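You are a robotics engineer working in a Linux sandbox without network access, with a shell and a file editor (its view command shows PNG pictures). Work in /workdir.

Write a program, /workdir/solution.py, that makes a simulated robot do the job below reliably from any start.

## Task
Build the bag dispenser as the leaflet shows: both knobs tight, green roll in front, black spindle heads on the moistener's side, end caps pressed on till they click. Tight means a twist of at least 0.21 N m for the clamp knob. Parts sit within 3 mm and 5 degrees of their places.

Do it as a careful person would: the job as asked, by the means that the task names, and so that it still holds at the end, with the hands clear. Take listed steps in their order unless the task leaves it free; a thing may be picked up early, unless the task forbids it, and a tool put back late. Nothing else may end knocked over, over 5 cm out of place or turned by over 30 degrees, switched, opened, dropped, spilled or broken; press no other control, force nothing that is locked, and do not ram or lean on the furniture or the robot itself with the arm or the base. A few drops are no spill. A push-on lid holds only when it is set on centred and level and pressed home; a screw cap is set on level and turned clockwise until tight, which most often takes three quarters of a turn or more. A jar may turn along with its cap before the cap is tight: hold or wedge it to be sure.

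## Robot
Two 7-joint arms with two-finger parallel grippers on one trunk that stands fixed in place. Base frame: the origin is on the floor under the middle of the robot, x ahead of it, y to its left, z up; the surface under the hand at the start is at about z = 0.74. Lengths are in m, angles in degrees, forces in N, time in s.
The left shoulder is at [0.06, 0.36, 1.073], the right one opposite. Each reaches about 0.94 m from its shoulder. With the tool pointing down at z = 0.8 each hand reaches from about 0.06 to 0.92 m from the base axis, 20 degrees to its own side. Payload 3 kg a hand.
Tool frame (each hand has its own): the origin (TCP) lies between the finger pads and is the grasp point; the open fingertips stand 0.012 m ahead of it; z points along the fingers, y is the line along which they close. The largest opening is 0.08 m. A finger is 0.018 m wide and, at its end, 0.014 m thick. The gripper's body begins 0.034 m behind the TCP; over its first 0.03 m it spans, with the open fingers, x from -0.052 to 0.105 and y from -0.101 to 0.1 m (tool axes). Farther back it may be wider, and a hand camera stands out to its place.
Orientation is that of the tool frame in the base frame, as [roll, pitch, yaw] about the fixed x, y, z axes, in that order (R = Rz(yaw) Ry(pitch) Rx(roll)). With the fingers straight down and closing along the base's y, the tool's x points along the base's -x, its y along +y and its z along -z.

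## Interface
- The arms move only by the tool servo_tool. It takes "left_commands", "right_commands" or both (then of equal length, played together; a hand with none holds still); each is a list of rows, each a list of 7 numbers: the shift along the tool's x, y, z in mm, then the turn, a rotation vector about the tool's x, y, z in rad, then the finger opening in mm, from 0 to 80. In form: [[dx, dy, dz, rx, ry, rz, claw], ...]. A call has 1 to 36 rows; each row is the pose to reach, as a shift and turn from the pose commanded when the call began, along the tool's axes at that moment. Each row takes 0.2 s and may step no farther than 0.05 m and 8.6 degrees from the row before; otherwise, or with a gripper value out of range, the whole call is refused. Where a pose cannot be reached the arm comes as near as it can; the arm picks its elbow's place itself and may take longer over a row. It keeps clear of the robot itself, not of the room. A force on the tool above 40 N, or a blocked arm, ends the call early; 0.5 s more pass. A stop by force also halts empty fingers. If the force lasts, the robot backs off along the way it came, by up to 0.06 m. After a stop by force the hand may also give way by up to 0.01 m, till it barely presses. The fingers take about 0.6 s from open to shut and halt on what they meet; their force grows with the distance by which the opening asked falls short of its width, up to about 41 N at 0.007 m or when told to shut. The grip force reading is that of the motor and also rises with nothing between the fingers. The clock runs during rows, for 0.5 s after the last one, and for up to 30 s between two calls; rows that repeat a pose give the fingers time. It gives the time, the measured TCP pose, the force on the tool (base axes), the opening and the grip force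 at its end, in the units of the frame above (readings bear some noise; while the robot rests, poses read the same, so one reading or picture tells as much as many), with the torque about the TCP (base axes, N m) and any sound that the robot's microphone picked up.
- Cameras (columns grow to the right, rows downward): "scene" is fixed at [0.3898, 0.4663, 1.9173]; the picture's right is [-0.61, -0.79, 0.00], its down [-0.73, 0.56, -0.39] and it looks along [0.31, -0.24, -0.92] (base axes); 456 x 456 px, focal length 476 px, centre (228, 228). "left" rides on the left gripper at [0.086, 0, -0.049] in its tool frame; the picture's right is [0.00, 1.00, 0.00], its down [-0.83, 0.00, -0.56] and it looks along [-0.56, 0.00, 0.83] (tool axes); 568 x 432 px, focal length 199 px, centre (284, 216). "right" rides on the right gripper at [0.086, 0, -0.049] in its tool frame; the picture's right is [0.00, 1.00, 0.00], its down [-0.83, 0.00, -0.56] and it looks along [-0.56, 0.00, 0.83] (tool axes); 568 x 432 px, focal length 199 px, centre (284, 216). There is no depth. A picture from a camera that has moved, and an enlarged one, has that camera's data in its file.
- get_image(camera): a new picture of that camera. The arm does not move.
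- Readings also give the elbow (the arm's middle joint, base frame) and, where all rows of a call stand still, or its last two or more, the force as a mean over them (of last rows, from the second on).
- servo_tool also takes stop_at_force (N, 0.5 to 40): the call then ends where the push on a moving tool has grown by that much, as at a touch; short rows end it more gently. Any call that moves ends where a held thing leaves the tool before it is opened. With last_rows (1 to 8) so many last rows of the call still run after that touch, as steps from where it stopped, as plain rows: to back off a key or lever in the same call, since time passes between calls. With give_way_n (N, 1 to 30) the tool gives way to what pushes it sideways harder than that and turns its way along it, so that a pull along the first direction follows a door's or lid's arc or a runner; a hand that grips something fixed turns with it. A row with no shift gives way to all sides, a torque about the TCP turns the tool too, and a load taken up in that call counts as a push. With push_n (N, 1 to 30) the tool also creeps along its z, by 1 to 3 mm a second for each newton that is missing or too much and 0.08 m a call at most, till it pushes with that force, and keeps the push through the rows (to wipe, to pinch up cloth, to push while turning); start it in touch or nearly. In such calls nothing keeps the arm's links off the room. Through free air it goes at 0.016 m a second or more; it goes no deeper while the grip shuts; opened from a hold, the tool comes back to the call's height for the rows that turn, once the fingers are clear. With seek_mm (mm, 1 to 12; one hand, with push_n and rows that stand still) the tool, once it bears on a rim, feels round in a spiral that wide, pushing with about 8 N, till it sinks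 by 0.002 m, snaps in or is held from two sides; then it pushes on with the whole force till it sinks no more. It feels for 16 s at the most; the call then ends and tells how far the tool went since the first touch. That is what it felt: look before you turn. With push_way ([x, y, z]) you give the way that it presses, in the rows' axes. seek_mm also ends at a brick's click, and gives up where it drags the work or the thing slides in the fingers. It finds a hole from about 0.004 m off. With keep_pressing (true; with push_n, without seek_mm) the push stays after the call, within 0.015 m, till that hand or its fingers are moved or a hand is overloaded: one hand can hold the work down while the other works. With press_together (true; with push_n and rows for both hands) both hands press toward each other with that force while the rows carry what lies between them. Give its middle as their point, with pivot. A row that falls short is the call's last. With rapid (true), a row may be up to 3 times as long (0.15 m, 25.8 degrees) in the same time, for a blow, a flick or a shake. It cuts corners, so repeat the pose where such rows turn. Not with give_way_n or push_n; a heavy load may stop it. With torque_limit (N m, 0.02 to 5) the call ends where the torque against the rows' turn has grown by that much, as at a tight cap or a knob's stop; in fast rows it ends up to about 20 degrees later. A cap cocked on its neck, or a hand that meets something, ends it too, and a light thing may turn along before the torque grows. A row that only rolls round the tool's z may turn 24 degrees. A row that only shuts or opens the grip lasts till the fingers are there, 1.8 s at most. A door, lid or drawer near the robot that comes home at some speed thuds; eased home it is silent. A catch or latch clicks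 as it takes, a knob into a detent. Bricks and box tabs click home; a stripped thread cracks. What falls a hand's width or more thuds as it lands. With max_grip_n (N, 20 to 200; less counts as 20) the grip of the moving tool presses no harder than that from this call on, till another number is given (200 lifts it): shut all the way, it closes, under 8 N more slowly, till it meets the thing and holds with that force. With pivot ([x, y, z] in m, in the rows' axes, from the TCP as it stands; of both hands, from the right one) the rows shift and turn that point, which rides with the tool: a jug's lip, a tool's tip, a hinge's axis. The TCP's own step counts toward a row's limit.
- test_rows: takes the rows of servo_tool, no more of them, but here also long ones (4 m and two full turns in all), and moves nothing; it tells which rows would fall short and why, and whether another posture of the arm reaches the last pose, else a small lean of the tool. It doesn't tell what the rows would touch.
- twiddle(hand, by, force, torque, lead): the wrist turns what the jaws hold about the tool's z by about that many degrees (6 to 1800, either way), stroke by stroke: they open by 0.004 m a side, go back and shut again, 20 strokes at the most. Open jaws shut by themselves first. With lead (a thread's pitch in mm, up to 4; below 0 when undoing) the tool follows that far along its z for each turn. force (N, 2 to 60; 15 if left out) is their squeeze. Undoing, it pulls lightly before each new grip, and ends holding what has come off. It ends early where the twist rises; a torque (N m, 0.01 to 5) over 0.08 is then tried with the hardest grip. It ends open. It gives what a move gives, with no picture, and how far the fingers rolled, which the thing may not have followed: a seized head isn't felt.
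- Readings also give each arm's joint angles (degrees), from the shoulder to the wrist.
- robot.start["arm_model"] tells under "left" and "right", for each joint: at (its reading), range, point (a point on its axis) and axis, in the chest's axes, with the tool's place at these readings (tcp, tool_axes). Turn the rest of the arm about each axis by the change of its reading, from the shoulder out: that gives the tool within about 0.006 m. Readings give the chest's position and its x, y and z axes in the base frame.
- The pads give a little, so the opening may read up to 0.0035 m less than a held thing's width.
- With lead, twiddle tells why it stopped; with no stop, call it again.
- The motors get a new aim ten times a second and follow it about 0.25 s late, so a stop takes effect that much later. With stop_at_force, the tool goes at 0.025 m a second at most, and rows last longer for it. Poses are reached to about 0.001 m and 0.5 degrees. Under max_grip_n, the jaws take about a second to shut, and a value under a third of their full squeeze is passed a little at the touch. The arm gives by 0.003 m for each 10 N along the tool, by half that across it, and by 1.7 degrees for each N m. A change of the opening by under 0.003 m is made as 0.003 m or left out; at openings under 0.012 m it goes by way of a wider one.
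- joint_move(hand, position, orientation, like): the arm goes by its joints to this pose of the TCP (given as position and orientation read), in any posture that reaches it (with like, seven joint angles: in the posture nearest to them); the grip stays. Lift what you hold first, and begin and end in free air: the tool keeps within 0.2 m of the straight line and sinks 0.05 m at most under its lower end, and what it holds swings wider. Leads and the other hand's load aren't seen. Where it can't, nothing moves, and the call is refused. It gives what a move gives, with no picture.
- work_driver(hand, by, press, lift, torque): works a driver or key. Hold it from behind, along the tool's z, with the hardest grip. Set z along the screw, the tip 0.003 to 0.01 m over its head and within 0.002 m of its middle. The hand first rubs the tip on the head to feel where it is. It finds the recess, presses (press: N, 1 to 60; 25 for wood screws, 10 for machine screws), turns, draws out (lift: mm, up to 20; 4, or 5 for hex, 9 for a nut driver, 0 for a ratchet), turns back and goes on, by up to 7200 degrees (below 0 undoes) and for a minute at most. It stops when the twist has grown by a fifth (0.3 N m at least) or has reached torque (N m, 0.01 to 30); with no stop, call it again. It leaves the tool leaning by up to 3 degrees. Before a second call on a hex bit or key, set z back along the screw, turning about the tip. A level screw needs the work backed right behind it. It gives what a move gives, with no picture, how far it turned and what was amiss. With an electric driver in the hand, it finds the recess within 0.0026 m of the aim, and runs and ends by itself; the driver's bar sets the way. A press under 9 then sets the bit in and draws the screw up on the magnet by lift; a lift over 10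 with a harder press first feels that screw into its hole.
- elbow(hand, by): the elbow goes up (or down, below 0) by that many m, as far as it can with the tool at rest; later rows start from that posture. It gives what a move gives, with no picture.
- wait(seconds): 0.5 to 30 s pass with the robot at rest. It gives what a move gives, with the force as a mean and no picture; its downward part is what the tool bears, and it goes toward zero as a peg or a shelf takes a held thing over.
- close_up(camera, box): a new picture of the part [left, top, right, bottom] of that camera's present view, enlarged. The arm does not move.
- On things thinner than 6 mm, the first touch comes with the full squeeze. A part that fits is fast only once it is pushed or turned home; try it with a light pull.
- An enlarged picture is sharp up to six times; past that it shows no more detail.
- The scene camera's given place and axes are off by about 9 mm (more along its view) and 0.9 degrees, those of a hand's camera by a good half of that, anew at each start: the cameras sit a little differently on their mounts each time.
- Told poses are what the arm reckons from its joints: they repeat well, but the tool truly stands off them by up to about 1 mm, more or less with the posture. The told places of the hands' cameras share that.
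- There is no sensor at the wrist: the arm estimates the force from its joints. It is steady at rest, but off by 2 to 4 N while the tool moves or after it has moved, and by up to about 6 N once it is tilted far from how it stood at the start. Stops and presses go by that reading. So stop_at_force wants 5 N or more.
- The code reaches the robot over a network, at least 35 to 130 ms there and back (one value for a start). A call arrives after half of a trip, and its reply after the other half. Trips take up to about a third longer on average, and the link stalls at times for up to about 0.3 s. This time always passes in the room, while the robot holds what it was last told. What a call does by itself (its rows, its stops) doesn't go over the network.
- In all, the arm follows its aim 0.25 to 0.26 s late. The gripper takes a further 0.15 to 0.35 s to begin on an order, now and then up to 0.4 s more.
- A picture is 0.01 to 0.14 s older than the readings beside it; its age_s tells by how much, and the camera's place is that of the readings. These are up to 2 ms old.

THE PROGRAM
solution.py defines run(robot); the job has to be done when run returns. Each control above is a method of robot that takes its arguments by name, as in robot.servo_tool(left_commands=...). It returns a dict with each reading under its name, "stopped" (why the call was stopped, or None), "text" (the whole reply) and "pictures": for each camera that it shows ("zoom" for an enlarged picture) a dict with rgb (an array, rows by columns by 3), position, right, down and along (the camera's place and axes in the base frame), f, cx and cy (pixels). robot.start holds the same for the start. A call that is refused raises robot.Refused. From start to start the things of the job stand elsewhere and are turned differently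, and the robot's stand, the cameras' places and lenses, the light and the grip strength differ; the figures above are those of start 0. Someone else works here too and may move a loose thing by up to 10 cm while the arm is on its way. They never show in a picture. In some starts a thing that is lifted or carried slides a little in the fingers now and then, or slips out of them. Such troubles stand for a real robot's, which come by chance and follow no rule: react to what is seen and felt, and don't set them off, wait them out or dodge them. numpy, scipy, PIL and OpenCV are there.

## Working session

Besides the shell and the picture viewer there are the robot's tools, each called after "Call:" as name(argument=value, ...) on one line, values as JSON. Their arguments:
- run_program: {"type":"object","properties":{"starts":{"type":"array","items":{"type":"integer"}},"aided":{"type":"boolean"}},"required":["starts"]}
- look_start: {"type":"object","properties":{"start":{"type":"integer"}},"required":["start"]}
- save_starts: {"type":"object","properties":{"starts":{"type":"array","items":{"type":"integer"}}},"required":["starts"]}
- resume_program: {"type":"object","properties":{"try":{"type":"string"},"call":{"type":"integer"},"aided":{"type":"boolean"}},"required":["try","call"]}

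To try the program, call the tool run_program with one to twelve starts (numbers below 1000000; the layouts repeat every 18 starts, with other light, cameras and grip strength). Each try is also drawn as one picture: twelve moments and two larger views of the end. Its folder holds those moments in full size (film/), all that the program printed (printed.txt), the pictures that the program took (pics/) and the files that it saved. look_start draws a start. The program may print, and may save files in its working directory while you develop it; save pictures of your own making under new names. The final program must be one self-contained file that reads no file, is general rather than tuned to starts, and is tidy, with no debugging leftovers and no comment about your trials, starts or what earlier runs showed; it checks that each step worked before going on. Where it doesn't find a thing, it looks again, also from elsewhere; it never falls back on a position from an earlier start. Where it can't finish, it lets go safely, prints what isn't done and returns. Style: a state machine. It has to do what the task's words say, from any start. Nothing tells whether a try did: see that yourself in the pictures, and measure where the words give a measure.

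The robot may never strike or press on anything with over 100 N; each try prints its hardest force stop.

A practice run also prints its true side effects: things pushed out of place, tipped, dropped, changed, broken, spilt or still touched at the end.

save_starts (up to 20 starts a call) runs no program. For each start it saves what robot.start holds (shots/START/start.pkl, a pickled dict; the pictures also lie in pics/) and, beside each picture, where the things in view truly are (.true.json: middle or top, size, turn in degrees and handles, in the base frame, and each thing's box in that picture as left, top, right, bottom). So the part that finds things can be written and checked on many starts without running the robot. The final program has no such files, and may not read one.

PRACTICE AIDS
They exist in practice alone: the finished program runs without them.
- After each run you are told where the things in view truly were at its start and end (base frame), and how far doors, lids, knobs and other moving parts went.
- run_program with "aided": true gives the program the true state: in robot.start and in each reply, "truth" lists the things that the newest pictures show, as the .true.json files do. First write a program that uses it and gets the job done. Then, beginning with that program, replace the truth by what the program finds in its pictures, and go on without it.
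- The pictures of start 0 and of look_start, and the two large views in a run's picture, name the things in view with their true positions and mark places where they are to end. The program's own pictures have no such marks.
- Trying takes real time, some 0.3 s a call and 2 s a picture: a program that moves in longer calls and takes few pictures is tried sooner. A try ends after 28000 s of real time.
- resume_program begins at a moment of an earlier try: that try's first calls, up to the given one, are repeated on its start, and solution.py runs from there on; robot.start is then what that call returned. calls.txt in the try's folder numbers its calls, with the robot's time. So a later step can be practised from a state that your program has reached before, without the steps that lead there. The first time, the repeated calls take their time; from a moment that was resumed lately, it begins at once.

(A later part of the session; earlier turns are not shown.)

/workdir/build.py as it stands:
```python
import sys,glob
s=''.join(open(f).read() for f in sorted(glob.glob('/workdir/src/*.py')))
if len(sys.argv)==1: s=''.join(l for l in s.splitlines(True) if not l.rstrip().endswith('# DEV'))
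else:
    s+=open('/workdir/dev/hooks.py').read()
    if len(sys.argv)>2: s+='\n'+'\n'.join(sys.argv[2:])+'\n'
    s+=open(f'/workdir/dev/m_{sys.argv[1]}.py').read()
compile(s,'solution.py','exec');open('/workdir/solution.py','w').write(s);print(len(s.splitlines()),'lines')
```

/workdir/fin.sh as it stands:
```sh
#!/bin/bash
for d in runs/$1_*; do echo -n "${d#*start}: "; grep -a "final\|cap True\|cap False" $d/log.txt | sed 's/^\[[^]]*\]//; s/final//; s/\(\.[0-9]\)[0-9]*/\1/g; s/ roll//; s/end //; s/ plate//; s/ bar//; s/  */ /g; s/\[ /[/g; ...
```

```bash
cd /workdir; for s in 129 132 137; do echo == $s; grep -a "PROF" runs/064_start$s/log.txt | sed 's/^\[[^]]*\] //; s/  */ /g'; grep -a "LIM" runs/064_start$s/log.txt | sed 's/^\[[^]]*\] LIM //; s/True/STOP/; s/False/-/' | awk '{printf "%s/%s %s %s %s | ", $1,$2,$3,$4,$5; if(NR%10==0) print $6"N"}'; done; grep -a -B2 "TROUBLE BASE" runs/064_start129/log.txt | grep -av SNAP | sed 's/  */ /g' | cut -c1-170
```

```text
== 129
PROF [0.46 0.4 0.27 0.24 0.31 0.39 0.33 0.29 0.22 0.23] 0.15
PROF [0.24 0.23 0.27 0.2 0.27 0.38 0.48 0.46 0.21 0.05] -0.02
PROF [0.32 0.54 0.38 0.66 0.51 0.53 0.56 0.46 0.57 0.49] 0.4
PROF [0.17 0.28 0.12 0.37 0.46 0.36 0.28 0.21 0.23 0.19] 0.32
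0/0.12 - 14.9 0.01 | 0/0.16 - 15.2 0.01 | 0/0.21 - 14.9 -0.01 | 1/0.21 STOP -14.6 -0.25 | 1/0.21 STOP -14.1 -0.25 | 1/0.25 STOP -13.1 -0.21 | 1/0.25 STOP -14.3 -0.12 | 1/0.3 STOP -14.2 -0.21 | 1/0.35 STOP 6.7 -0.13 | 1/0.45 - 14.4 0.27 | 23.9N
0/0.12 - 14.8 0.0 | 0/0.16 STOP -5.2 -0.01 | 0/0.21 STOP -9.2 0.0 | 1/0.21 STOP -12.8 -0.26 | 1/0.21 STOP -14.2 -0.04 | 1/0.25 STOP -14.1 -0.27 | 1/0.25 STOP -14.5 -0.25 | 1/0.3 STOP -13.3 -0.22 | 1/0.35 STOP -13.6 -0.11 | 1/0.45 - 14.7 0.14 | 24.4N
== 132
PROF [0.48 0.42 0.55 0.41 0.16 0.22 0.32 0.46 0.45 0.46] 0.41
PROF [ 0.16 0.31 0.12 0.28 0.14 -0.14 0.18 0.05 0.2 0.09] 0.19
PROF [ 0.05 0.21 -0.08 0.09 0.21 0.37 0.27 0.03 -0.01 0.29] 0.39
PROF [0.34 0.3 0.4 0.53 0.63 0.46 0.47 0.3 0.36 0.26] 0.18
0/0.12 STOP -9.3 -0.02 | 0/0.16 - 14.7 0.0 | 0/0.21 STOP -2.7 -0.01 | 1/0.21 STOP -14.3 -0.2 | 1/0.21 STOP -13.9 -0.29 | 1/0.25 STOP -14.3 -0.11 | 1/0.25 STOP -13.9 -0.32 | 1/0.3 STOP -13.5 -0.23 | 1/0.35 STOP -12.8 -0.18 | 1/0.45 STOP -7.2 -0.26 | 38.3N
0/0.12 - 15.3 -0.01 | 0/0.16 STOP -6.7 0.0 | 0/0.21 - 14.9 0.09 | 1/0.21 STOP -14.4 -0.23 | 1/0.21 STOP -14.0 -0.26 | 1/0.25 STOP -14.1 -0.08 | 1/0.25 STOP -14.4 -0.11 | 1/0.3 STOP -14.1 -0.26 | 1/0.35 STOP -14.5 -0.16 | 1/0.45 STOP 0.2 0.06 | 37.8N
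== 137
PROF [0.11 0.07 0.22 0.14 0.02 0.09 0.07 0.05 0.11 0.22] 0.29
PROF [0.12 0.05 0.17 0.06 0.23 0.14 0.15 0.1 0.08 0.34] 0.37
PROF [0.31 0.29 0.49 0.28 0.4 0.29 0.18 0.16 0.2 0.34] 0.2
PROF [0.3 0.19 0. 0.13 0.48 0.23 0.22 0.16 0.22 0.36] 0.32
0/0.12 STOP -11.1 -0.01 | 0/0.16 STOP -12.5 -0.01 | 0/0.21 - 15.0 0.0 | 1/0.21 STOP -14.2 -0.25 | 1/0.21 STOP -14.3 -0.3 | 1/0.25 STOP -14.2 -0.18 | 1/0.25 - 14.3 0.3 | 1/0.3 STOP -13.3 -0.2 | 1/0.35 STOP -4.3 -0.06 | 1/0.45 - 14.6 0.3 | 29.9N
0/0.12 STOP -11.6 0.01 | 0/0.16 STOP 12.8 0.0 | 0/0.21 - 14.9 0.0 | 1/0.21 STOP -14.4 -0.23 | 1/0.21 STOP -14.5 -0.26 | 1/0.25 STOP -14.4 -0.09 | 1/0.25 STOP -13.8 -0.28 | 1/0.3 STOP -1.3 -0.04 | 1/0.35 STOP -0.7 -0.01 | 1/0.45 - 14.3 0.26 | 29.6N
[58 137s v17] left servo_tool {} [507.8 157.9 778. ] [-179.8 -0.1 165.4] F [-0.9 -0.2 2. ] M [ 0.2 -0.33 0.01] w 0.0 0.2 | stopped in row 25 (left hand): the force on the
[58 137s v17] haul 3 (0, -1) left 0 0.0 [-0.9 -0.2 2. ] 0.0 [507.8 157.9 778. ] [-179.8 -0.1 165.4]
[60 140s v17] TROUBLE BASE the base is not where it was thought to be
```

```bash
cd /workdir && ls && wc -l src/*.py
```

```text
build.py
cs.py
dev
devlib.py
ed.py
exp1.py
exp2.py
exp3.py
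exp4.py
exp5.py
fin.sh
g1.py
g2.py
g3.py
geomfit.py
kin.py
kin2.py
kin3.py
kt.py
lg.sh
mont.py
moved.py
off.py
old
pics
pl.py
pz.py
res.sh
runs
shots
show.py
solution.py
src
start0
sup.py
t1.py
t10.py
t11.py
t12.py
t13.py
t14.py
t15.py
t16.py
t17.py
t2.py
t20.py
t21.py
t22.py
t23.py
t24.py
t3.py
t4.py
t5.py
t6.py
t7.py
t8.py
t9.py
tmp
vw.py
    95 src/a_core.py
   318 src/b_shape.py
   419 src/c_vision.py
   183 src/d_arm.py
   302 src/e_world.py
   369 src/f_handling.py
   190 src/g_base.py
   362 src/h_build.py
   149 src/i_job.py
  2387 total
```

```bash
cd /workdir && python3 build.py full && wc -l solution.py && cat src/i_job.py
```

```text
2457 lines
2457 solution.py


# ---------------------------------------------------------------- the job

class State(enum.Enum):
    SURVEY = "find all the parts"
    BASE = "turn the base toward the robot"
    CHEEKS = "set the cheeks on the base"
    KNOBS = "screw both knobs tight"
    ROLLS = "hang the rolls on their spindles"
    CAPS = "press the end caps on"
    PLATES = "set the notice plate and the tongue bar in their notches"
    MOISTENER = "put the moistener in its ring"
    INSPECT = "check the finished dispenser"
    RECOVER = "clear the hands"
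    GIVE_UP = "stop safely"
    END = "end"


STEPS = list(State)[1:list(State).index(State.INSPECT) + 1]
PATIENCE, MOST_HAULS = 8, 30
SHARPNESS = (1, 1, 0.5)  # from above, heights are measured less well than places


class Job(Assembler):
    """The state machine. Each state skips what is already done, so after any trouble the job begins again at SURVEY."""

    def __init__(self, robot):
        super().__init__(robot)
        self.setbacks = collections.Counter()
        self.step, self.hauls = STEPS[0], 0

    def run(self):
        state = State.SURVEY
        while state is not State.END:
            self.step = state if state in STEPS else self.step
            log('STATE', state.name)  # DEV
            try:
                state = getattr(self, "on_" + state.name.lower())()
            except Exception as trouble:
                print(f"While trying to {state.value}: {trouble}.")
                if not isinstance(trouble, Trouble): import traceback; log('CRASH', traceback.format_exc())  # DEV
                log('TROUBLE', state.name, trouble)  # DEV
                self.setbacks[state] += 1
                state = State.RECOVER if self.setbacks[state] < PATIENCE else State.GIVE_UP
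            if self.base: snap(self, state.name)  # DEV

    def on_survey(self):
        views = self.tour(0.04 * (0, 1, -1)[self.setbacks[State.SURVEY] % 3])
        missing = self.retake_stock(views) if self.base else self.take_stock(views)
        report(self)  # DEV
        if missing:
            raise Trouble("not found: " + ", ".join(kind.name for kind in missing))
        return State.BASE

    def on_base(self):
        if self.base.riders or self.square_base():
            return State.CHEEKS
        self.hauls += 1
        return State.BASE if self.hauls < MOST_HAULS else State.GIVE_UP

    def on_cheeks(self):
        for side in (1, -1):
            if not self.fitted(CHEEK, cheek_place(side)):
                self.fit_cheek(side)
        return State.KNOBS

    def on_knobs(self):
        for side in (1, -1):
            knob = self.fitted(KNOB, knob_place(side)) or self.start_knob(side)
            if not knob.fast:
                self.turn_cheek(side)
                self.tighten(knob, side)
                knob.fast = True
        return State.ROLLS

    def on_rolls(self):
        for kind, y in ROLLS:
            if not self.fitted(kind, roll_place(y)):
                self.hang_roll(kind, y)
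        return State.CAPS

    def on_caps(self):
        for _, y in ROLLS:
            cap = self.fitted(CAP, cap_place(y)) or self.set_cap(y)
            if not cap.fast:
                self.press_cap(cap, y)
                cap.fast = True
        if not self.fitted(NOTICE, plate_place(1)):
            for kind, y in ROLLS:
                self.centre_roll(self.fitted(kind, roll_place(y)), y)
        return State.PLATES

    def on_plates(self):
        for kind, side in PLATES:
            if not self.fitted(kind, plate_place(side)):
                self.draw_near(self.all_of(kind)[0], plate_place(side))
                self.fit_plate(kind, side)
        self.push_back()
        return State.MOISTENER

    def on_moistener(self):
        if not self.fitted(MOISTENER, MOISTENER_PLACE):
            self.fit_moistener()
        return State.INSPECT

    def on_inspect(self):
        """Looks at the dispenser from both ends and measures every part against the base."""
        views = []
        for side in (1, -1):
            arm = self.hand_for(side)
            self.visit(arm, self.base.pose @ posture(np.array([side * 90, 0, 190]) * MM, 90 + 90 * side), 80)
            views.append(arm.look())
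            self.park(arm)
        fit([self.base], views, self.things, ROUGH[2:] + FINE[2:], AS_SEEN)
        for kind, place in PLACES:
            part = self.fitted(kind, place)
            fit([part], views, self.things, ROUGH[2:] + FINE[2:], ASTRAY)
            miss = np.linalg.norm(self.offset(part, place) * SHARPNESS)
            log('   final', part.kind.name, round(part.support, 2), self.offset(part, place) / MM)  # DEV
            part.pose = self.base.pose @ place
            if part.support < LIKELY or miss > 3 * MM:
                raise Lost(part)
        print("The dispenser is built.")
        return State.END

    def clear_hands(self):
        for arm in sorted(self.arms, key=lambda arm: arm.load is not None):
            if arm.load:
                self.unload(arm)
            elif arm.pose[2, 3] < TABLE + 0.16:
                self.release(arm)
            self.park(arm)

    def on_recover(self):
        self.clear_hands()
        return State.SURVEY

    def on_give_up(self):
        print("Not done: " + "; ".join(step.value for step in STEPS[STEPS.index(self.step):]) + ".")
        try:
            self.clear_hands()
        except Trouble as trouble:
            print(f"The hands could not be cleared: {trouble}.")
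        return State.END


def run(robot):
    Job(robot).run()
```

Call:
run_program(starts=[142,143,144,145,146,147])

```text
start 142: the program ran to its end; ended at 1445 s after 704 calls; force stops 0; side effects: none; picture: runs/065_start142/film.png
truly, at the start (base frame, m): dispenser base middle [0.793, 0.034, 0.754], turned -10.0 degrees; dispenser cheek middle [0.846, -0.181, 0.782], turned 96.0 degrees; dispenser cheek middle [0.928, 0.228, 0.782], turned -74.0 degrees; green produce roll middle [0.593, 0.34, 0.765], turned 177.0 degrees; roll spindle middle [0.609, -0.274, 0.766], turned 177.0 degrees; red produce roll middle [0.784, 0.277, 0.765], turned -173.0 degrees; roll spindle middle [0.669, -0.28, 0.766], turned 177.0 degrees; tongue bar middle [0.86, 0.486, 0.771], turned -55.0 degrees; notice plate middle [0.905, 0.518, 0.785], turned -55.0 degrees; finger moistener middle [0.792, -0.306, 0.756], turned -42.0 degrees; clamp knob middle [0.605, -0.057, 0.755], turned 5.0 degrees; clamp knob middle [0.699, -0.161, 0.755], turned -97.0 degrees; end cap middle [0.586, 0.443, 0.751], turned 165.0 degrees; end cap middle [0.659, 0.544, 0.751], turned 178.0 degrees; spindle rest middle [0.64, -0.265, 0.754], turned -95.0 degrees
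truly, at the end (base frame, m): dispenser base middle [0.644, 0.125, 0.754], turned -89.0 degrees; dispenser cheek middle [0.643, 0.216, 0.79], turned 90.0 degrees; dispenser cheek middle [0.645, 0.034, 0.79], turned -90.0 degrees; green produce roll middle [0.607, 0.125, 0.792], turned -2.0 degrees; roll spindle middle [0.608, 0.122, 0.795], turned -179.0 degrees; red produce roll middle [0.68, 0.124, 0.792], turned 1.0 degrees; roll spindle middle [0.68, 0.122, 0.795], turned -179.0 degrees; tongue bar middle [0.572, 0.124, 0.828], turned -89.0 degrees; notice plate middle [0.716, 0.124, 0.842], turned -89.0 degrees; finger moistener middle [0.584, 0.009, 0.764], turned -26.0 degrees; clamp knob middle [0.645, 0.01, 0.768], turned -16.0 degrees; clamp knob middle [0.642, 0.24, 0.768], turned -131.0 degrees; end cap middle [0.678, 0.201, 0.795], turned 2.0 degrees; end cap middle [0.606, 0.201, 0.795], turned 13.0 degrees; bread bag roll middle [0.674, -0.637, 0.762], turned 0.0 degrees; snack bag roll middle [0.674, -0.712, 0.762], turned 0.0 degrees
The dispenser is built.

start 143: the program ran to its end; ended at 1499 s after 731 calls; force stops 0; side effects: none; picture: runs/065_start143/film.png
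truly, at the start (base frame, m): dispenser base middle [0.722, 0.026, 0.754], turned -12.0 degrees; dispenser cheek middle [0.851, -0.202, 0.782], turned 22.0 degrees; dispenser cheek middle [0.874, 0.224, 0.782], turned 84.0 degrees; green produce roll middle [0.635, 0.375, 0.765], turned 176.0 degrees; roll spindle middle [0.646, -0.336, 0.766], turned -169.0 degrees; red produce roll middle [0.639, 0.243, 0.765], turned 142.0 degrees; roll spindle middle [0.705, -0.327, 0.766], turned -169.0 degrees; tongue bar middle [0.893, 0.451, 0.771], turned -106.0 degrees; notice plate middle [0.947, 0.436, 0.785], turned -106.0 degrees; finger moistener middle [0.867, -0.367, 0.756], turned -154.0 degrees; clamp knob middle [0.608, -0.197, 0.755], turned -72.0 degrees; clamp knob middle [0.714, -0.135, 0.755], turned -92.0 degrees; end cap middle [0.782, 0.439, 0.751], turned 160.0 degrees; end cap middle [0.725, 0.475, 0.751], turned -172.0 degrees; spindle rest middle [0.674, -0.32, 0.754], turned -81.0 degrees
truly, at the end (base frame, m): dispenser base middle [0.659, 0.133, 0.754], turned -93.0 degrees; dispenser cheek middle [0.663, 0.224, 0.79], turned 86.0 degrees; dispenser cheek middle [0.654, 0.042, 0.79], turned -94.0 degrees; green produce roll middle [0.622, 0.135, 0.792], turned -4.0 degrees; roll spindle middle [0.623, 0.133, 0.795], turned 178.0 degrees; red produce roll middle [0.694, 0.13, 0.792], turned 178.0 degrees; roll spindle middle [0.694, 0.128, 0.795], turned 178.0 degrees; tongue bar middle [0.587, 0.138, 0.828], turned -92.0 degrees; notice plate middle [0.731, 0.129, 0.842], turned -92.0 degrees; finger moistener middle [0.592, 0.02, 0.764], turned -97.0 degrees; clamp knob middle [0.664, 0.248, 0.768], turned -80.0 degrees; clamp knob middle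 [0.653, 0.018, 0.768], turned -100.0 degrees; end cap middle [0.626, 0.212, 0.795], turned 176.0 degrees; end cap middle [0.698, 0.206, 0.795], turned 176.0 degrees; bread bag roll middle [0.674, -0.687, 0.762], turned 0.0 degrees; spindle rest middle [0.674, -0.32, 0.754], turned -81.0 degrees
The dispenser is built.

start 144: the program ran to its end; ended at 1528 s after 741 calls; force stops 0; side effects: none; picture: runs/065_start144/film.png
truly, at the start (base frame, m): dispenser base middle [0.756, 0.109, 0.754], turned -5.0 degrees; dispenser cheek middle [0.857, -0.126, 0.782], turned -49.0 degrees; dispenser cheek middle [0.913, 0.34, 0.782], turned 88.0 degrees; green produce roll middle [0.632, 0.389, 0.765], turned -177.0 degrees; roll spindle middle [0.664, -0.306, 0.766], turned -178.0 degrees; red produce roll middle [0.717, 0.39, 0.765], turned -164.0 degrees; roll spindle middle [0.724, -0.306, 0.766], turned -178.0 degrees; tongue bar middle [0.9, 0.507, 0.771], turned -102.0 degrees; notice plate middle [0.954, 0.496, 0.785], turned -102.0 degrees; finger moistener middle [0.816, -0.339, 0.756], turned -91.0 degrees; clamp knob middle [0.651, -0.091, 0.755], turned -1.0 degrees; clamp knob middle [0.704, -0.175, 0.755], turned -112.0 degrees; end cap middle [0.601, 0.556, 0.751], turned -156.0 degrees; end cap middle [0.823, 0.528, 0.751], turned -178.0 degrees; spindle rest middle [0.694, -0.294, 0.754], turned -90.0 degrees
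truly, at the end (base frame, m): dispenser base middle [0.663, 0.09, 0.754], turned -91.0 degrees; dispenser cheek middle [0.661, -0.001, 0.79], turned -92.0 degrees; dispenser cheek middle [0.665, 0.181, 0.79], turned 88.0 degrees; green produce roll middle [0.627, 0.09, 0.792], turned -1.0 degrees; roll spindle middle [0.627, 0.089, 0.795], turned -3.0 degrees; red produce roll middle [0.699, 0.088, 0.792], turned 179.0 degrees; roll spindle middle [0.699, 0.086, 0.795], turned 180.0 degrees; tongue bar middle [0.591, 0.092, 0.828], turned -91.0 degrees; notice plate middle [0.735, 0.087, 0.842], turned -91.0 degrees; finger moistener middle [0.6, -0.025, 0.764], turned -78.0 degrees; clamp knob middle [0.661, -0.025, 0.768], turned -24.0 degrees; clamp knob middle [0.665, 0.205, 0.768], turned -161.0 degrees; end cap middle [0.7, 0.165, 0.795], turned 179.0 degrees; end cap middle [0.628, 0.168, 0.795], turned 178.0 degrees; bread bag roll middle [0.674, -0.637, 0.762], turned 0.0 degrees; snack bag roll middle [0.674, -0.712, 0.762], turned 0.0 degrees
The dispenser is built.

start 145: the program ran to its end; ended at 1807 s after 865 calls; force stops 0; side effects: none; picture: runs/065_start145/film.png
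truly, at the start (base frame, m): dispenser base middle [0.703, 0.084, 0.754], turned 57.0 degrees; dispenser cheek middle [0.834, -0.138, 0.782], turned -90.0 degrees; dispenser cheek middle [0.923, 0.15, 0.782], turned -3.0 degrees; green produce roll middle [0.622, 0.349, 0.765], turned 150.0 degrees; roll spindle middle [0.673, -0.312, 0.766], turned 177.0 degrees; red produce roll middle [0.727, 0.343, 0.765], turned 170.0 degrees; roll spindle middle [0.732, -0.317, 0.766], turned 177.0 degrees; tongue bar middle [0.825, 0.456, 0.771], turned -97.0 degrees; notice plate middle [0.881, 0.449, 0.785], turned -97.0 degrees; finger moistener middle [0.843, -0.246, 0.756], turned 41.0 degrees; clamp knob middle [0.67, -0.179, 0.755], turned 97.0 degrees; clamp knob middle [0.679, -0.119, 0.755], turned -100.0 degrees; end cap middle [0.759, 0.434, 0.751], turned -173.0 degrees; end cap middle [0.722, 0.531, 0.751], turned -169.0 degrees; spindle rest middle [0.703, -0.302, 0.754], turned -95.0 degrees
truly, at the end (base frame, m): dispenser base middle [0.654, 0.131, 0.754], turned -88.0 degrees; dispenser cheek middle [0.651, 0.222, 0.79], turned 91.0 degrees; dispenser cheek middle [0.658, 0.04, 0.79], turned -89.0 degrees; green produce roll middle [0.618, 0.13, 0.792], turned 3.0 degrees; roll spindle middle [0.69, 0.129, 0.795], turned 2.0 degrees; red produce roll middle [0.691, 0.132, 0.792], turned 2.0 degrees; roll spindle middle [0.619, 0.127, 0.795], turned -177.0 degrees; tongue bar middle [0.582, 0.129, 0.828], turned -88.0 degrees; notice plate middle [0.727, 0.132, 0.842], turned -87.0 degrees; finger moistener middle [0.597, 0.014, 0.764], turned 88.0 degrees; clamp knob middle [0.65, 0.246, 0.768], turned 55.0 degrees; clamp knob middle [0.658,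 0.016, 0.768], turned -96.0 degrees; end cap middle [0.615, 0.206, 0.795], turned 180.0 degrees; end cap middle [0.687, 0.208, 0.795], turned -178.0 degrees; bread bag roll middle [0.674, -0.637, 0.762], turned 0.0 degrees; snack bag roll middle [0.674, -0.712, 0.762], turned 0.0 degrees
The dispenser is built.

start 146: the program ran to its end; ended at 1486 s after 717 calls; force stops 0; side effects: none; picture: runs/065_start146/film.png
truly, at the start (base frame, m): dispenser base middle [0.773, 0.158, 0.754], turned 156.0 degrees; dispenser cheek middle [0.839, -0.091, 0.782], turned 33.0 degrees; dispenser cheek middle [0.885, 0.379, 0.782], turned 103.0 degrees; green produce roll middle [0.612, 0.482, 0.765], turned -172.0 degrees; roll spindle middle [0.615, -0.215, 0.766], turned 166.0 degrees; red produce roll middle [0.695, 0.429, 0.765], turned -171.0 degrees; roll spindle middle [0.673, -0.232, 0.766], turned 166.0 degrees; tongue bar middle [0.877, 0.579, 0.771], turned -117.0 degrees; notice plate middle [0.926, 0.553, 0.785], turned -117.0 degrees; finger moistener middle [0.84, -0.246, 0.756], turned 35.0 degrees; clamp knob middle [0.648, -0.069, 0.755], turned -74.0 degrees; clamp knob middle [0.724, -0.11, 0.755], turned -86.0 degrees; end cap middle [0.764, 0.504, 0.751], turned -140.0 degrees; end cap middle [0.65, 0.607, 0.751], turned 156.0 degrees; spindle rest middle [0.647, -0.212, 0.754], turned -106.0 degrees
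truly, at the end (base frame, m): dispenser base middle [0.646, 0.139, 0.754], turned -88.0 degrees; dispenser cheek middle [0.649, 0.048, 0.79], turned -89.0 degrees; dispenser cheek middle [0.643, 0.23, 0.79], turned 91.0 degrees; green produce roll middle [0.61, 0.137, 0.792], turned 1.0 degrees; roll spindle middle [0.682, 0.137, 0.795], turned 2.0 degrees; red produce roll middle [0.683, 0.139, 0.792], turned -178.0 degrees; roll spindle middle [0.61, 0.136, 0.795], turned -178.0 degrees; tongue bar middle [0.574, 0.138, 0.828], turned -88.0 degrees; notice plate middle [0.718, 0.139, 0.842], turned -88.0 degrees; finger moistener middle [0.588, 0.02, 0.764], turned 81.0 degrees; clamp knob middle [0.65, 0.024, 0.768], turned -94.0 degrees; clamp knob middle [0.642, 0.254, 0.768], turned -135.0 degrees; end cap middle [0.608, 0.215, 0.795], turned -178.0 degrees; end cap middle [0.68, 0.216, 0.795], turned 177.0 degrees; bread bag roll middle [0.674, -0.587, 0.762], turned 0.0 degrees; snack bag roll middle [0.674, -0.662, 0.762], turned 0.0 degrees
The dispenser is built.

start 147: the program ran to its end; ended at 1622 s after 788 calls; force stops 0; side effects: none; picture: runs/065_start147/film.png
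truly, at the start (base frame, m): dispenser base middle [0.769, 0.058, 0.754], turned 55.0 degrees; dispenser cheek middle [0.864, -0.235, 0.782], turned 66.0 degrees; dispenser cheek middle [0.958, 0.385, 0.782], turned -8.0 degrees; green produce roll middle [0.615, 0.345, 0.765], turned -174.0 degrees; roll spindle middle [0.645, -0.312, 0.766], turned 153.0 degrees; red produce roll middle [0.737, 0.341, 0.765], turned 178.0 degrees; roll spindle middle [0.697, -0.341, 0.766], turned 153.0 degrees; tongue bar middle [0.806, 0.438, 0.771], turned -90.0 degrees; notice plate middle [0.862, 0.438, 0.785], turned -90.0 degrees; finger moistener middle [0.862, -0.381, 0.756], turned -99.0 degrees; clamp knob middle [0.656, -0.175, 0.755], turned -83.0 degrees; clamp knob middle [0.594, -0.178, 0.755], turned -100.0 degrees; end cap middle [0.678, 0.405, 0.751], turned -165.0 degrees; end cap middle [0.634, 0.453, 0.751], turned -171.0 degrees; spindle rest middle [0.677, -0.316, 0.754], turned -120.0 degrees; plate block middle [0.834, 0.438, 0.75], turned -90.0 degrees
truly, at the end (base frame, m): dispenser base middle [0.671, 0.072, 0.754], turned -91.0 degrees; dispenser cheek middle [0.67, -0.019, 0.79], turned -92.0 degrees; dispenser cheek middle [0.672, 0.163, 0.79], turned 88.0 degrees; green produce roll middle [0.635, 0.071, 0.792], turned 180.0 degrees; roll spindle middle [0.707, 0.068, 0.795], turned 180.0 degrees; red produce roll middle [0.706, 0.07, 0.792], turned 0.0 degrees; roll spindle middle [0.635, 0.07, 0.795], turned -180.0 degrees; tongue bar middle [0.598, 0.074, 0.828], turned -90.0 degrees; notice plate middle [0.743, 0.069, 0.842], turned -90.0 degrees; finger moistener middle [0.608, -0.043, 0.764], turned -40.0 degrees; clamp knob middle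 [0.67, -0.043, 0.768], turned -88.0 degrees; clamp knob middle [0.672, 0.187, 0.768], turned -103.0 degrees; end cap middle [0.707, 0.147, 0.795], turned 175.0 degrees; end cap middle [0.635, 0.149, 0.795], turned 1.0 degrees; bread bag roll middle [0.674, -0.687, 0.762], turned 0.0 degrees; spindle rest middle [0.677, -0.316, 0.754], turned -120.0 degrees
The dispenser is built.
```

```bash
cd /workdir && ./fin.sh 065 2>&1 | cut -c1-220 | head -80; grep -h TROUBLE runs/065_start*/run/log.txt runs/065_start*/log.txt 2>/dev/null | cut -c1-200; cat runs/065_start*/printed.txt
```

```text
142:  cap True -1.1 cap True -2.2 cheek[-0.3 0.0 -0.0] cheek[-0.0 -0.2 0.0] knob[-0.1 0.1 -0.7] knob[0.6 -0.5 -0.3] red[0.1 -0.7 0.4] spindle[0.4 0.0 -0.9] cap[-0.5 -1.0 2.9] green[-0.4 -0.3 0.2] spindle[-0.1 0.2 0.0] ca
143:  cap True 0.1 cap True -1.8 cheek[-0.3 0.3 -0.0] cheek[0.0 -0.2 -0.0] knob[-0.5 -0.3 0.1] knob[0.6 -0.1 -0.3] red[0.5 -0.8 0.1] spindle[0.7 -0.2 -1.2] cap[1.0 -1.0 1.4] green[-0.1 -0.2 0.1] spindle[-0.1 -0.0 0.0] ca
144:  cap True -0.7 cap True -2.1 cheek[0.0 0.4 0.1] cheek[-0.2 -0.6 -0.2] knob[0.4 0.2 -0.8] knob[0.1 -0.3 -0.5] red[1.3 -0.1 0.3] spindle[0.5 -0.2 -1.] cap[-0.2 -1.3 2.3] green[0.7 0.7 0.2] spindle[-0.2 0.0 0.1] cap[-1
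145:  cap True -0.8 cap True -1.2 cheek[-0.2 0.4 -0.0] cheek[-0.1 -0.2 -0.0] knob[-0.3 -0.2 -0.2] knob[0.2 -0.0 -0.8] red[0.4 -0.5 0.3] spindle[0.6 0.1 -1.1] cap[-0.4 -1.1 2.6] green[-0.2 0.2 0.4] spindle[-0.0 0.0 -0.2] 
146:  cap True -0.4 cap True -1.6 cheek[-0.1 0.7 -0.0] cheek[-0.0 -0.7 0.0] knob[-0.3 0.1 -0.2] knob[0.4 -0.4 -0.3] red[0.8 0.4 0.3] spindle[0.4 0.3 -0.6] cap[0.1 -0.7 1.5] green[0.2 0.2 0.5] spindle[-0.3 0.0 0.2] cap[-1
147:  cap True -0.9 cap True -2.2 cheek[0.2 0.7 -0.1] cheek[-0.7 -0.1 -0.3] knob[0.6 0. -1.2] knob[-0.3 -0.2 -0.6] red[0.3 -1.0 0.3] spindle[0.8 0.1 -1.2] cap[-0.9 -0.9 2.1] green[0.4 -0.2 0.1] spindle[0.2 0.3 -0.4] cap[
The dispenser is built.
The dispenser is built.
The dispenser is built.
The dispenser is built.
The dispenser is built.
The dispenser is built.
```

View /workdir/runs/065_start145/film.png

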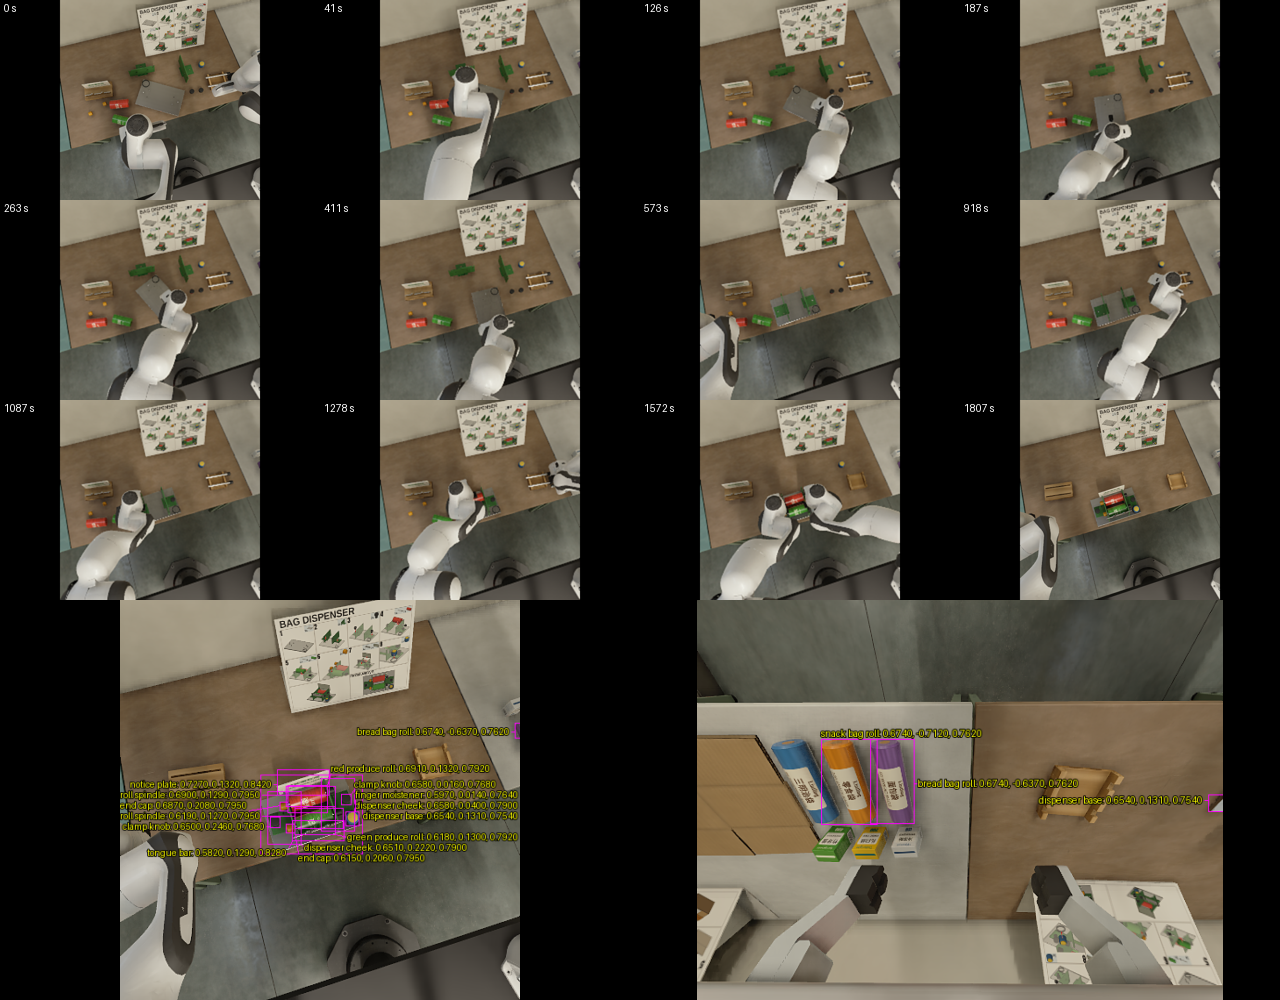

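```bash
cd /workdir && cat build.py && cat src/a_core.py src/d_arm.py
```

```text
import sys,glob
s=''.join(open(f).read() for f in sorted(glob.glob('/workdir/src/*.py')))
if len(sys.argv)==1: s=''.join(l for l in s.splitlines(True) if not l.rstrip().endswith('# DEV'))
else:
    s+=open('/workdir/dev/hooks.py').read()
    if len(sys.argv)>2: s+='\n'+'\n'.join(sys.argv[2:])+'\n'
    s+=open(f'/workdir/dev/m_{sys.argv[1]}.py').read()
compile(s,'solution.py','exec');open('/workdir/solution.py','w').write(s);print(len(s.splitlines()),'lines')
"""Builds the bag dispenser of the leaflet with two arms.

The parts are found by colour, measured by fitting edge models to the hand cameras' pictures,
and put together by a state machine in which every step is checked before the next one begins.
Lengths are in metres and angles in degrees; the part drawings are in millimetres.
"""
import collections
import enum
import functools
import heapq
import itertools
import math

import cv2
import numpy as np
from scipy.spatial.transform import Rotation

MM = 0.001
TABLE = 0.74
HANDS = ("left", "right")
X, Y, Z = np.eye(3)
CLOUD_STEP = 0.006
FAR = 0.02


# ---------------------------------------------------------------- geometry

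def rot(axis, degrees):
    return Rotation.from_rotvec(np.asarray(axis, float) * np.radians(degrees)).as_matrix()


def frame(position=(0, 0, 0), axes=np.eye(3)):
    pose = np.eye(4)
    pose[:3, :3], pose[:3, 3] = axes, position
    return pose


def inv(pose):
    return frame(-pose[:3, :3].T @ pose[:3, 3], pose[:3, :3].T)


def apply(pose, points):
    return np.asarray(points, float) @ pose[:3, :3].T + pose[:3, 3]


def shifted(pose, shift):
    return frame(pose[:3, 3] + shift, pose[:3, :3])


def twist(values):
    return frame(values[:3], Rotation.from_rotvec(values[3:]).as_matrix())


def untwist(pose):
    return np.r_[pose[:3, 3], Rotation.from_matrix(pose[:3, :3]).as_rotvec()]


def gap(a, b):
    """Distance and angle between two poses."""
    change = untwist(inv(a) @ b)
    return np.linalg.norm(change[:3]), np.degrees(np.linalg.norm(change[3:]))


def unit(vector):
    return vector / (np.linalg.norm(vector, axis=-1, keepdims=True) + 1e-12)


def wrap(degrees, period=360.0):
    return (degrees + period / 2) % period - period / 2


def heading(vector):
    return np.degrees(np.arctan2(vector[1], vector[0]))


def flat(x, y, yaw, z=TABLE):
    return frame((x, y, z), rot(Z, yaw))


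def drawn(x, y, z, yaw=0.0):
    """A pose given in the millimetres of a drawing."""
    return flat(x * MM, y * MM, yaw, z * MM)


def circle(axis, count):
    """Unit vectors all round an axis."""
    first = unit(np.cross(axis, Z if abs(axis[2]) < 0.9 else X))
    angle = np.linspace(0, 2 * np.pi, count, endpoint=False)[:, None]
    return np.cos(angle) * first + np.sin(angle) * np.cross(axis, first)


def shares(length, step):
    """Evenly spread fractions of a length, without its ends, as a column."""
    count = int(length / step + 0.6)
    return (np.arange(count)[:, None] + 1) / (count + 1)


# ---------------------------------------------------------------- arms

DOWN = np.diag([-1.0, 1.0, -1.0])
MOUNT = frame((0.086, 0, -0.0492), Rotation.from_euler("ZYX", [90, 0, -34.22], degrees=True).as_matrix())
WRIST_BACK, WRIST_ASIDE, STRETCH, HALF_TURN = 0.207, 0.088, 0.712, 154.0
PARKED, PARKED_JOINTS = np.array([0.6, 0.52, 1.0]), [-17, 7, 0, 120, 0, 53, -17]
LEFT_THE_TOOL = "left the tool"


class Trouble(Exception):
    """A step has not worked out."""


class Lost(Trouble):
    def __init__(self, part):
        super().__init__(f"the {part.kind.name} is not where it was thought to be")
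        part.doubted = True


def posture(position, turn, lean=(0, 0, 0)):
    """A tool pose: pointing down, turned about the vertical, then leant by a rotation vector in degrees."""
    return frame(position, Rotation.from_rotvec(np.radians(lean)).as_matrix() @ rot(Z, turn) @ DOWN)


def lean_of(pose):
    return unit(np.cross(-Z, pose[:3, 2])) * np.degrees(np.arccos(np.clip(-pose[2, 2], -1, 1)))


class Arm:
    def __init__(self, robot, name):
        self.robot, self.name = robot, name
        self.side = 1 if name == "left" else -1
        self.shoulder = np.array([0.06, 0.36 * self.side, 1.073])
        self.other = None
        self.mount, self.table_tone = MOUNT, None
        self.load = self.width = self.pose = None
        self.read(robot.start)
        self.claw = min(self.opening / MM, 80.0)

    def read(self, reply):
        axes = Rotation.from_euler("xyz", reply[self.name + "_orientation"], degrees=True).as_matrix()
        before, self.pose = self.pose, frame(reply[self.name + "_position"], axes)
        self.opening = reply[self.name + "_gripper_width"]
        self.force = np.array(reply[self.name + "_contact_force"])
        self.torque = np.array(reply[self.name + "_torque"])
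        self.joints = reply[self.name + "_joint angles"]
        if self.load:
            self.load.move_to(self.pose @ inv(before) @ self.load.pose)

    def call(self, control, **arguments):
        try:
            reply = getattr(self.robot, control)(**arguments)
        except self.robot.Refused as refusal:
            raise Trouble(f"{control} was refused: {refusal}") from refusal
        self.read(reply)
        self.other.read(reply)
        for arm in (self, self.other):
            arm.mind_load(reply["stopped"] or "")
        return reply

    def mind_load(self, stopped):
        part, gone = self.load, LEFT_THE_TOOL in stopped and f"{self.other.name} hand" not in stopped
        if part and not self.claw and (gone or self.opening < self.width - 2.5 * MM):
            log('   SLIP', part.kind.name, stopped, self.opening, P(part.pose))  # DEV
            self.width = self.opening
            part.doubted = True
            if gone or self.opening < 2 * MM:
                self.let_go()
            raise Trouble(f"the {part.kind.name} has slipped in the fingers")

    def true_up(self, aside):
        """Corrects the camera's mount for seeing what is between the fingers off to one side, and leaves its far view as it is."""
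        far = frame((0, 0, 0.3))
        self.mount = self.mount @ far @ frame(axes=rot(Y, np.degrees(aside / 0.2))) @ inv(far)
        self.load.pose = shifted(self.load.pose, -aside * self.pose[:3, 1])

    def let_go(self):
        if self.load:
            self.load.holder, self.load = None, None

    def hand(self, opening=None):
        return draw_hand(round((self.opening if opening is None else opening) / MM), True)

    def middle_turn(self, pose):
        return heading(pose[:3, 3] - self.shoulder) - 45 * self.side

    def turn_of(self, pose):
        """The tool's turn about the vertical, counted so that it does not jump within the wrist's range."""
        upright = Rotation.from_rotvec(-np.radians(lean_of(pose))).as_matrix() @ pose[:3, :3]
        return self.middle_turn(pose) + wrap(heading(-upright[:, 0]) - self.middle_turn(pose))

    def strain(self, pose):
        """How near a pose is to the limits of the arm; it is in reach below 1."""
        fingers = pose[:3, 2]
        flange = pose[:3, 3] - WRIST_BACK * fingers - self.shoulder
        wrist = flange - WRIST_ASIDE * unit(flange - (flange @ fingers) * fingers)
        turn = abs(self.turn_of(pose) - self.middle_turn(pose)) + max(0.0, np.linalg.norm(lean_of(pose)) - 30)
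        return max(1 + (np.linalg.norm(wrist) - STRETCH) / 0.04, 1 + (turn - HALF_TURN) / 30, 0)

    def drawn_in(self, pose):
        """A pose, moved toward the shoulder if it is a little too far out."""
        inward = unit((self.shoulder - pose[:3, 3]) * (1, 1, 0))
        return min((shifted(pose, way * inward) for way in np.arange(0, 0.05, 0.01)), key=lambda pose: max(self.strain(pose), 1))

    def between(self, start, goal, step=0.03, swing=6.5):
        """Poses from start to goal that begin and end gently and turn the way that the wrist can."""
        first, last = (np.r_[pose[:3, 3], self.turn_of(pose), lean_of(pose)] for pose in (start, goal))
        change = last - first
        needed = max(np.linalg.norm(change[:3]) / step, np.linalg.norm(change[3:]) / swing)
        speeds = np.ones(int(needed) + 2)
        speeds[[0, -1]] = 0.5
        rows = first + np.cumsum(speeds)[:, None] / speeds.sum() * change
        return [posture(row[:3], row[3], row[4:]) for row in rows]

    def rows(self, poses, origin):
        twists = [untwist(inv(origin) @ pose) for pose in poses]
        return [[*(values[:3] / MM).tolist(), *values[3:].tolist(), float(self.claw)] for values in twists]

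    def play(self, poses, origin=None, **options):
        """Runs through poses, counted from where the hand is or was last told to be; gives the last reply."""
        origin = self.pose if origin is None else origin
        while True:
            angles = [gap(origin, pose)[1] for pose in poses[:36]]
            count = next((k for k, angle in enumerate(angles) if angle > 165), len(angles))
            reply = self.call("servo_tool", **{self.name + "_commands": self.rows(poses[:count], origin)}, **options)
            origin, poses = poses[count - 1], poses[count:]
            if reply["stopped"] or not poses:
                return reply

    def move(self, *goals, step=0.03):
        """Goes through free air."""
        for _ in range(2):
            corners = (self.pose, *goals)
            reply = self.play([pose for a, b in zip(corners, goals) for pose in self.between(a, b, step)])
            distance, angle = gap(self.pose, goals[-1])
            if not reply["stopped"] and distance < 0.005 and angle < 3:
                return
            log('   missed', D(inv(goals[-1]) @ self.pose), reply['text'].splitlines()[-1])  # DEV
            if not reply["stopped"] and np.linalg.norm(self.force) > 15:
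                self.play([self.pose] * 3, goals[-1])
                raise Trouble(f"something is in the {self.name} hand's way")
            if LEFT_THE_TOOL not in (reply["stopped"] or ""):
                if reply["stopped"] or distance > 0.015 or angle > 6:
                    break
                goals = goals[-1:]
        raise Trouble(f"the {self.name} hand did not get there: {reply['stopped'] or 'out of reach'}")

    def unwind(self):
        """An arm that has passed near its shoulder may be left with its elbow turned in, where it meets the other arm."""
        if abs(self.joints[2]) > 40:
            angles = Rotation.from_matrix(self.pose[:3, :3]).as_euler("xyz", degrees=True)
            self.call("joint_move", hand=self.name, position=self.pose[:3, 3].tolist(), orientation=angles.tolist(), like=PARKED_JOINTS)

    def settle(self, goal, within=0.25 * MM):
        """Takes out what a move has left over."""
        for _ in range(3):
            distance, angle = gap(self.pose, goal)
            if distance < within and angle < 0.2:
                break
            self.move(goal)

    def feel(self, shift, force, step=1.5 * MM):
        """Goes straight on slowly and stops at a touch; gives the reply."""
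        count = int(np.linalg.norm(shift) / step) + 1
        return self.play([shifted(self.pose, shift * (k + 1) / count) for k in range(count)], stop_at_force=force)

    def set_claw(self, claw):
        self.claw = float(np.clip(claw, 0, 80))
        return self.play([self.pose] * 3)

    def look(self, centre=None, radius=0.0):
        """A whole picture, or an enlarged one that holds a ball about a point."""
        if centre is None:
            return View(self, self.robot.get_image(camera=self.name)["pictures"][self.name])
        local = apply(inv(self.pose @ self.mount), centre)
        half_size = np.array([284.0, 216.0])
        scale = 199 / max(local[2], 0.02)
        half = half_size * np.clip(scale * radius / half_size[1], 1 / 6, 1)
        middle = np.clip(half_size + scale * local[:2], half, 2 * half_size - half)
        box = [*(middle - half).tolist(), *(middle + half).tolist()]
        return View(self, self.robot.close_up(camera=self.name, box=box)["pictures"]["zoom"])
```

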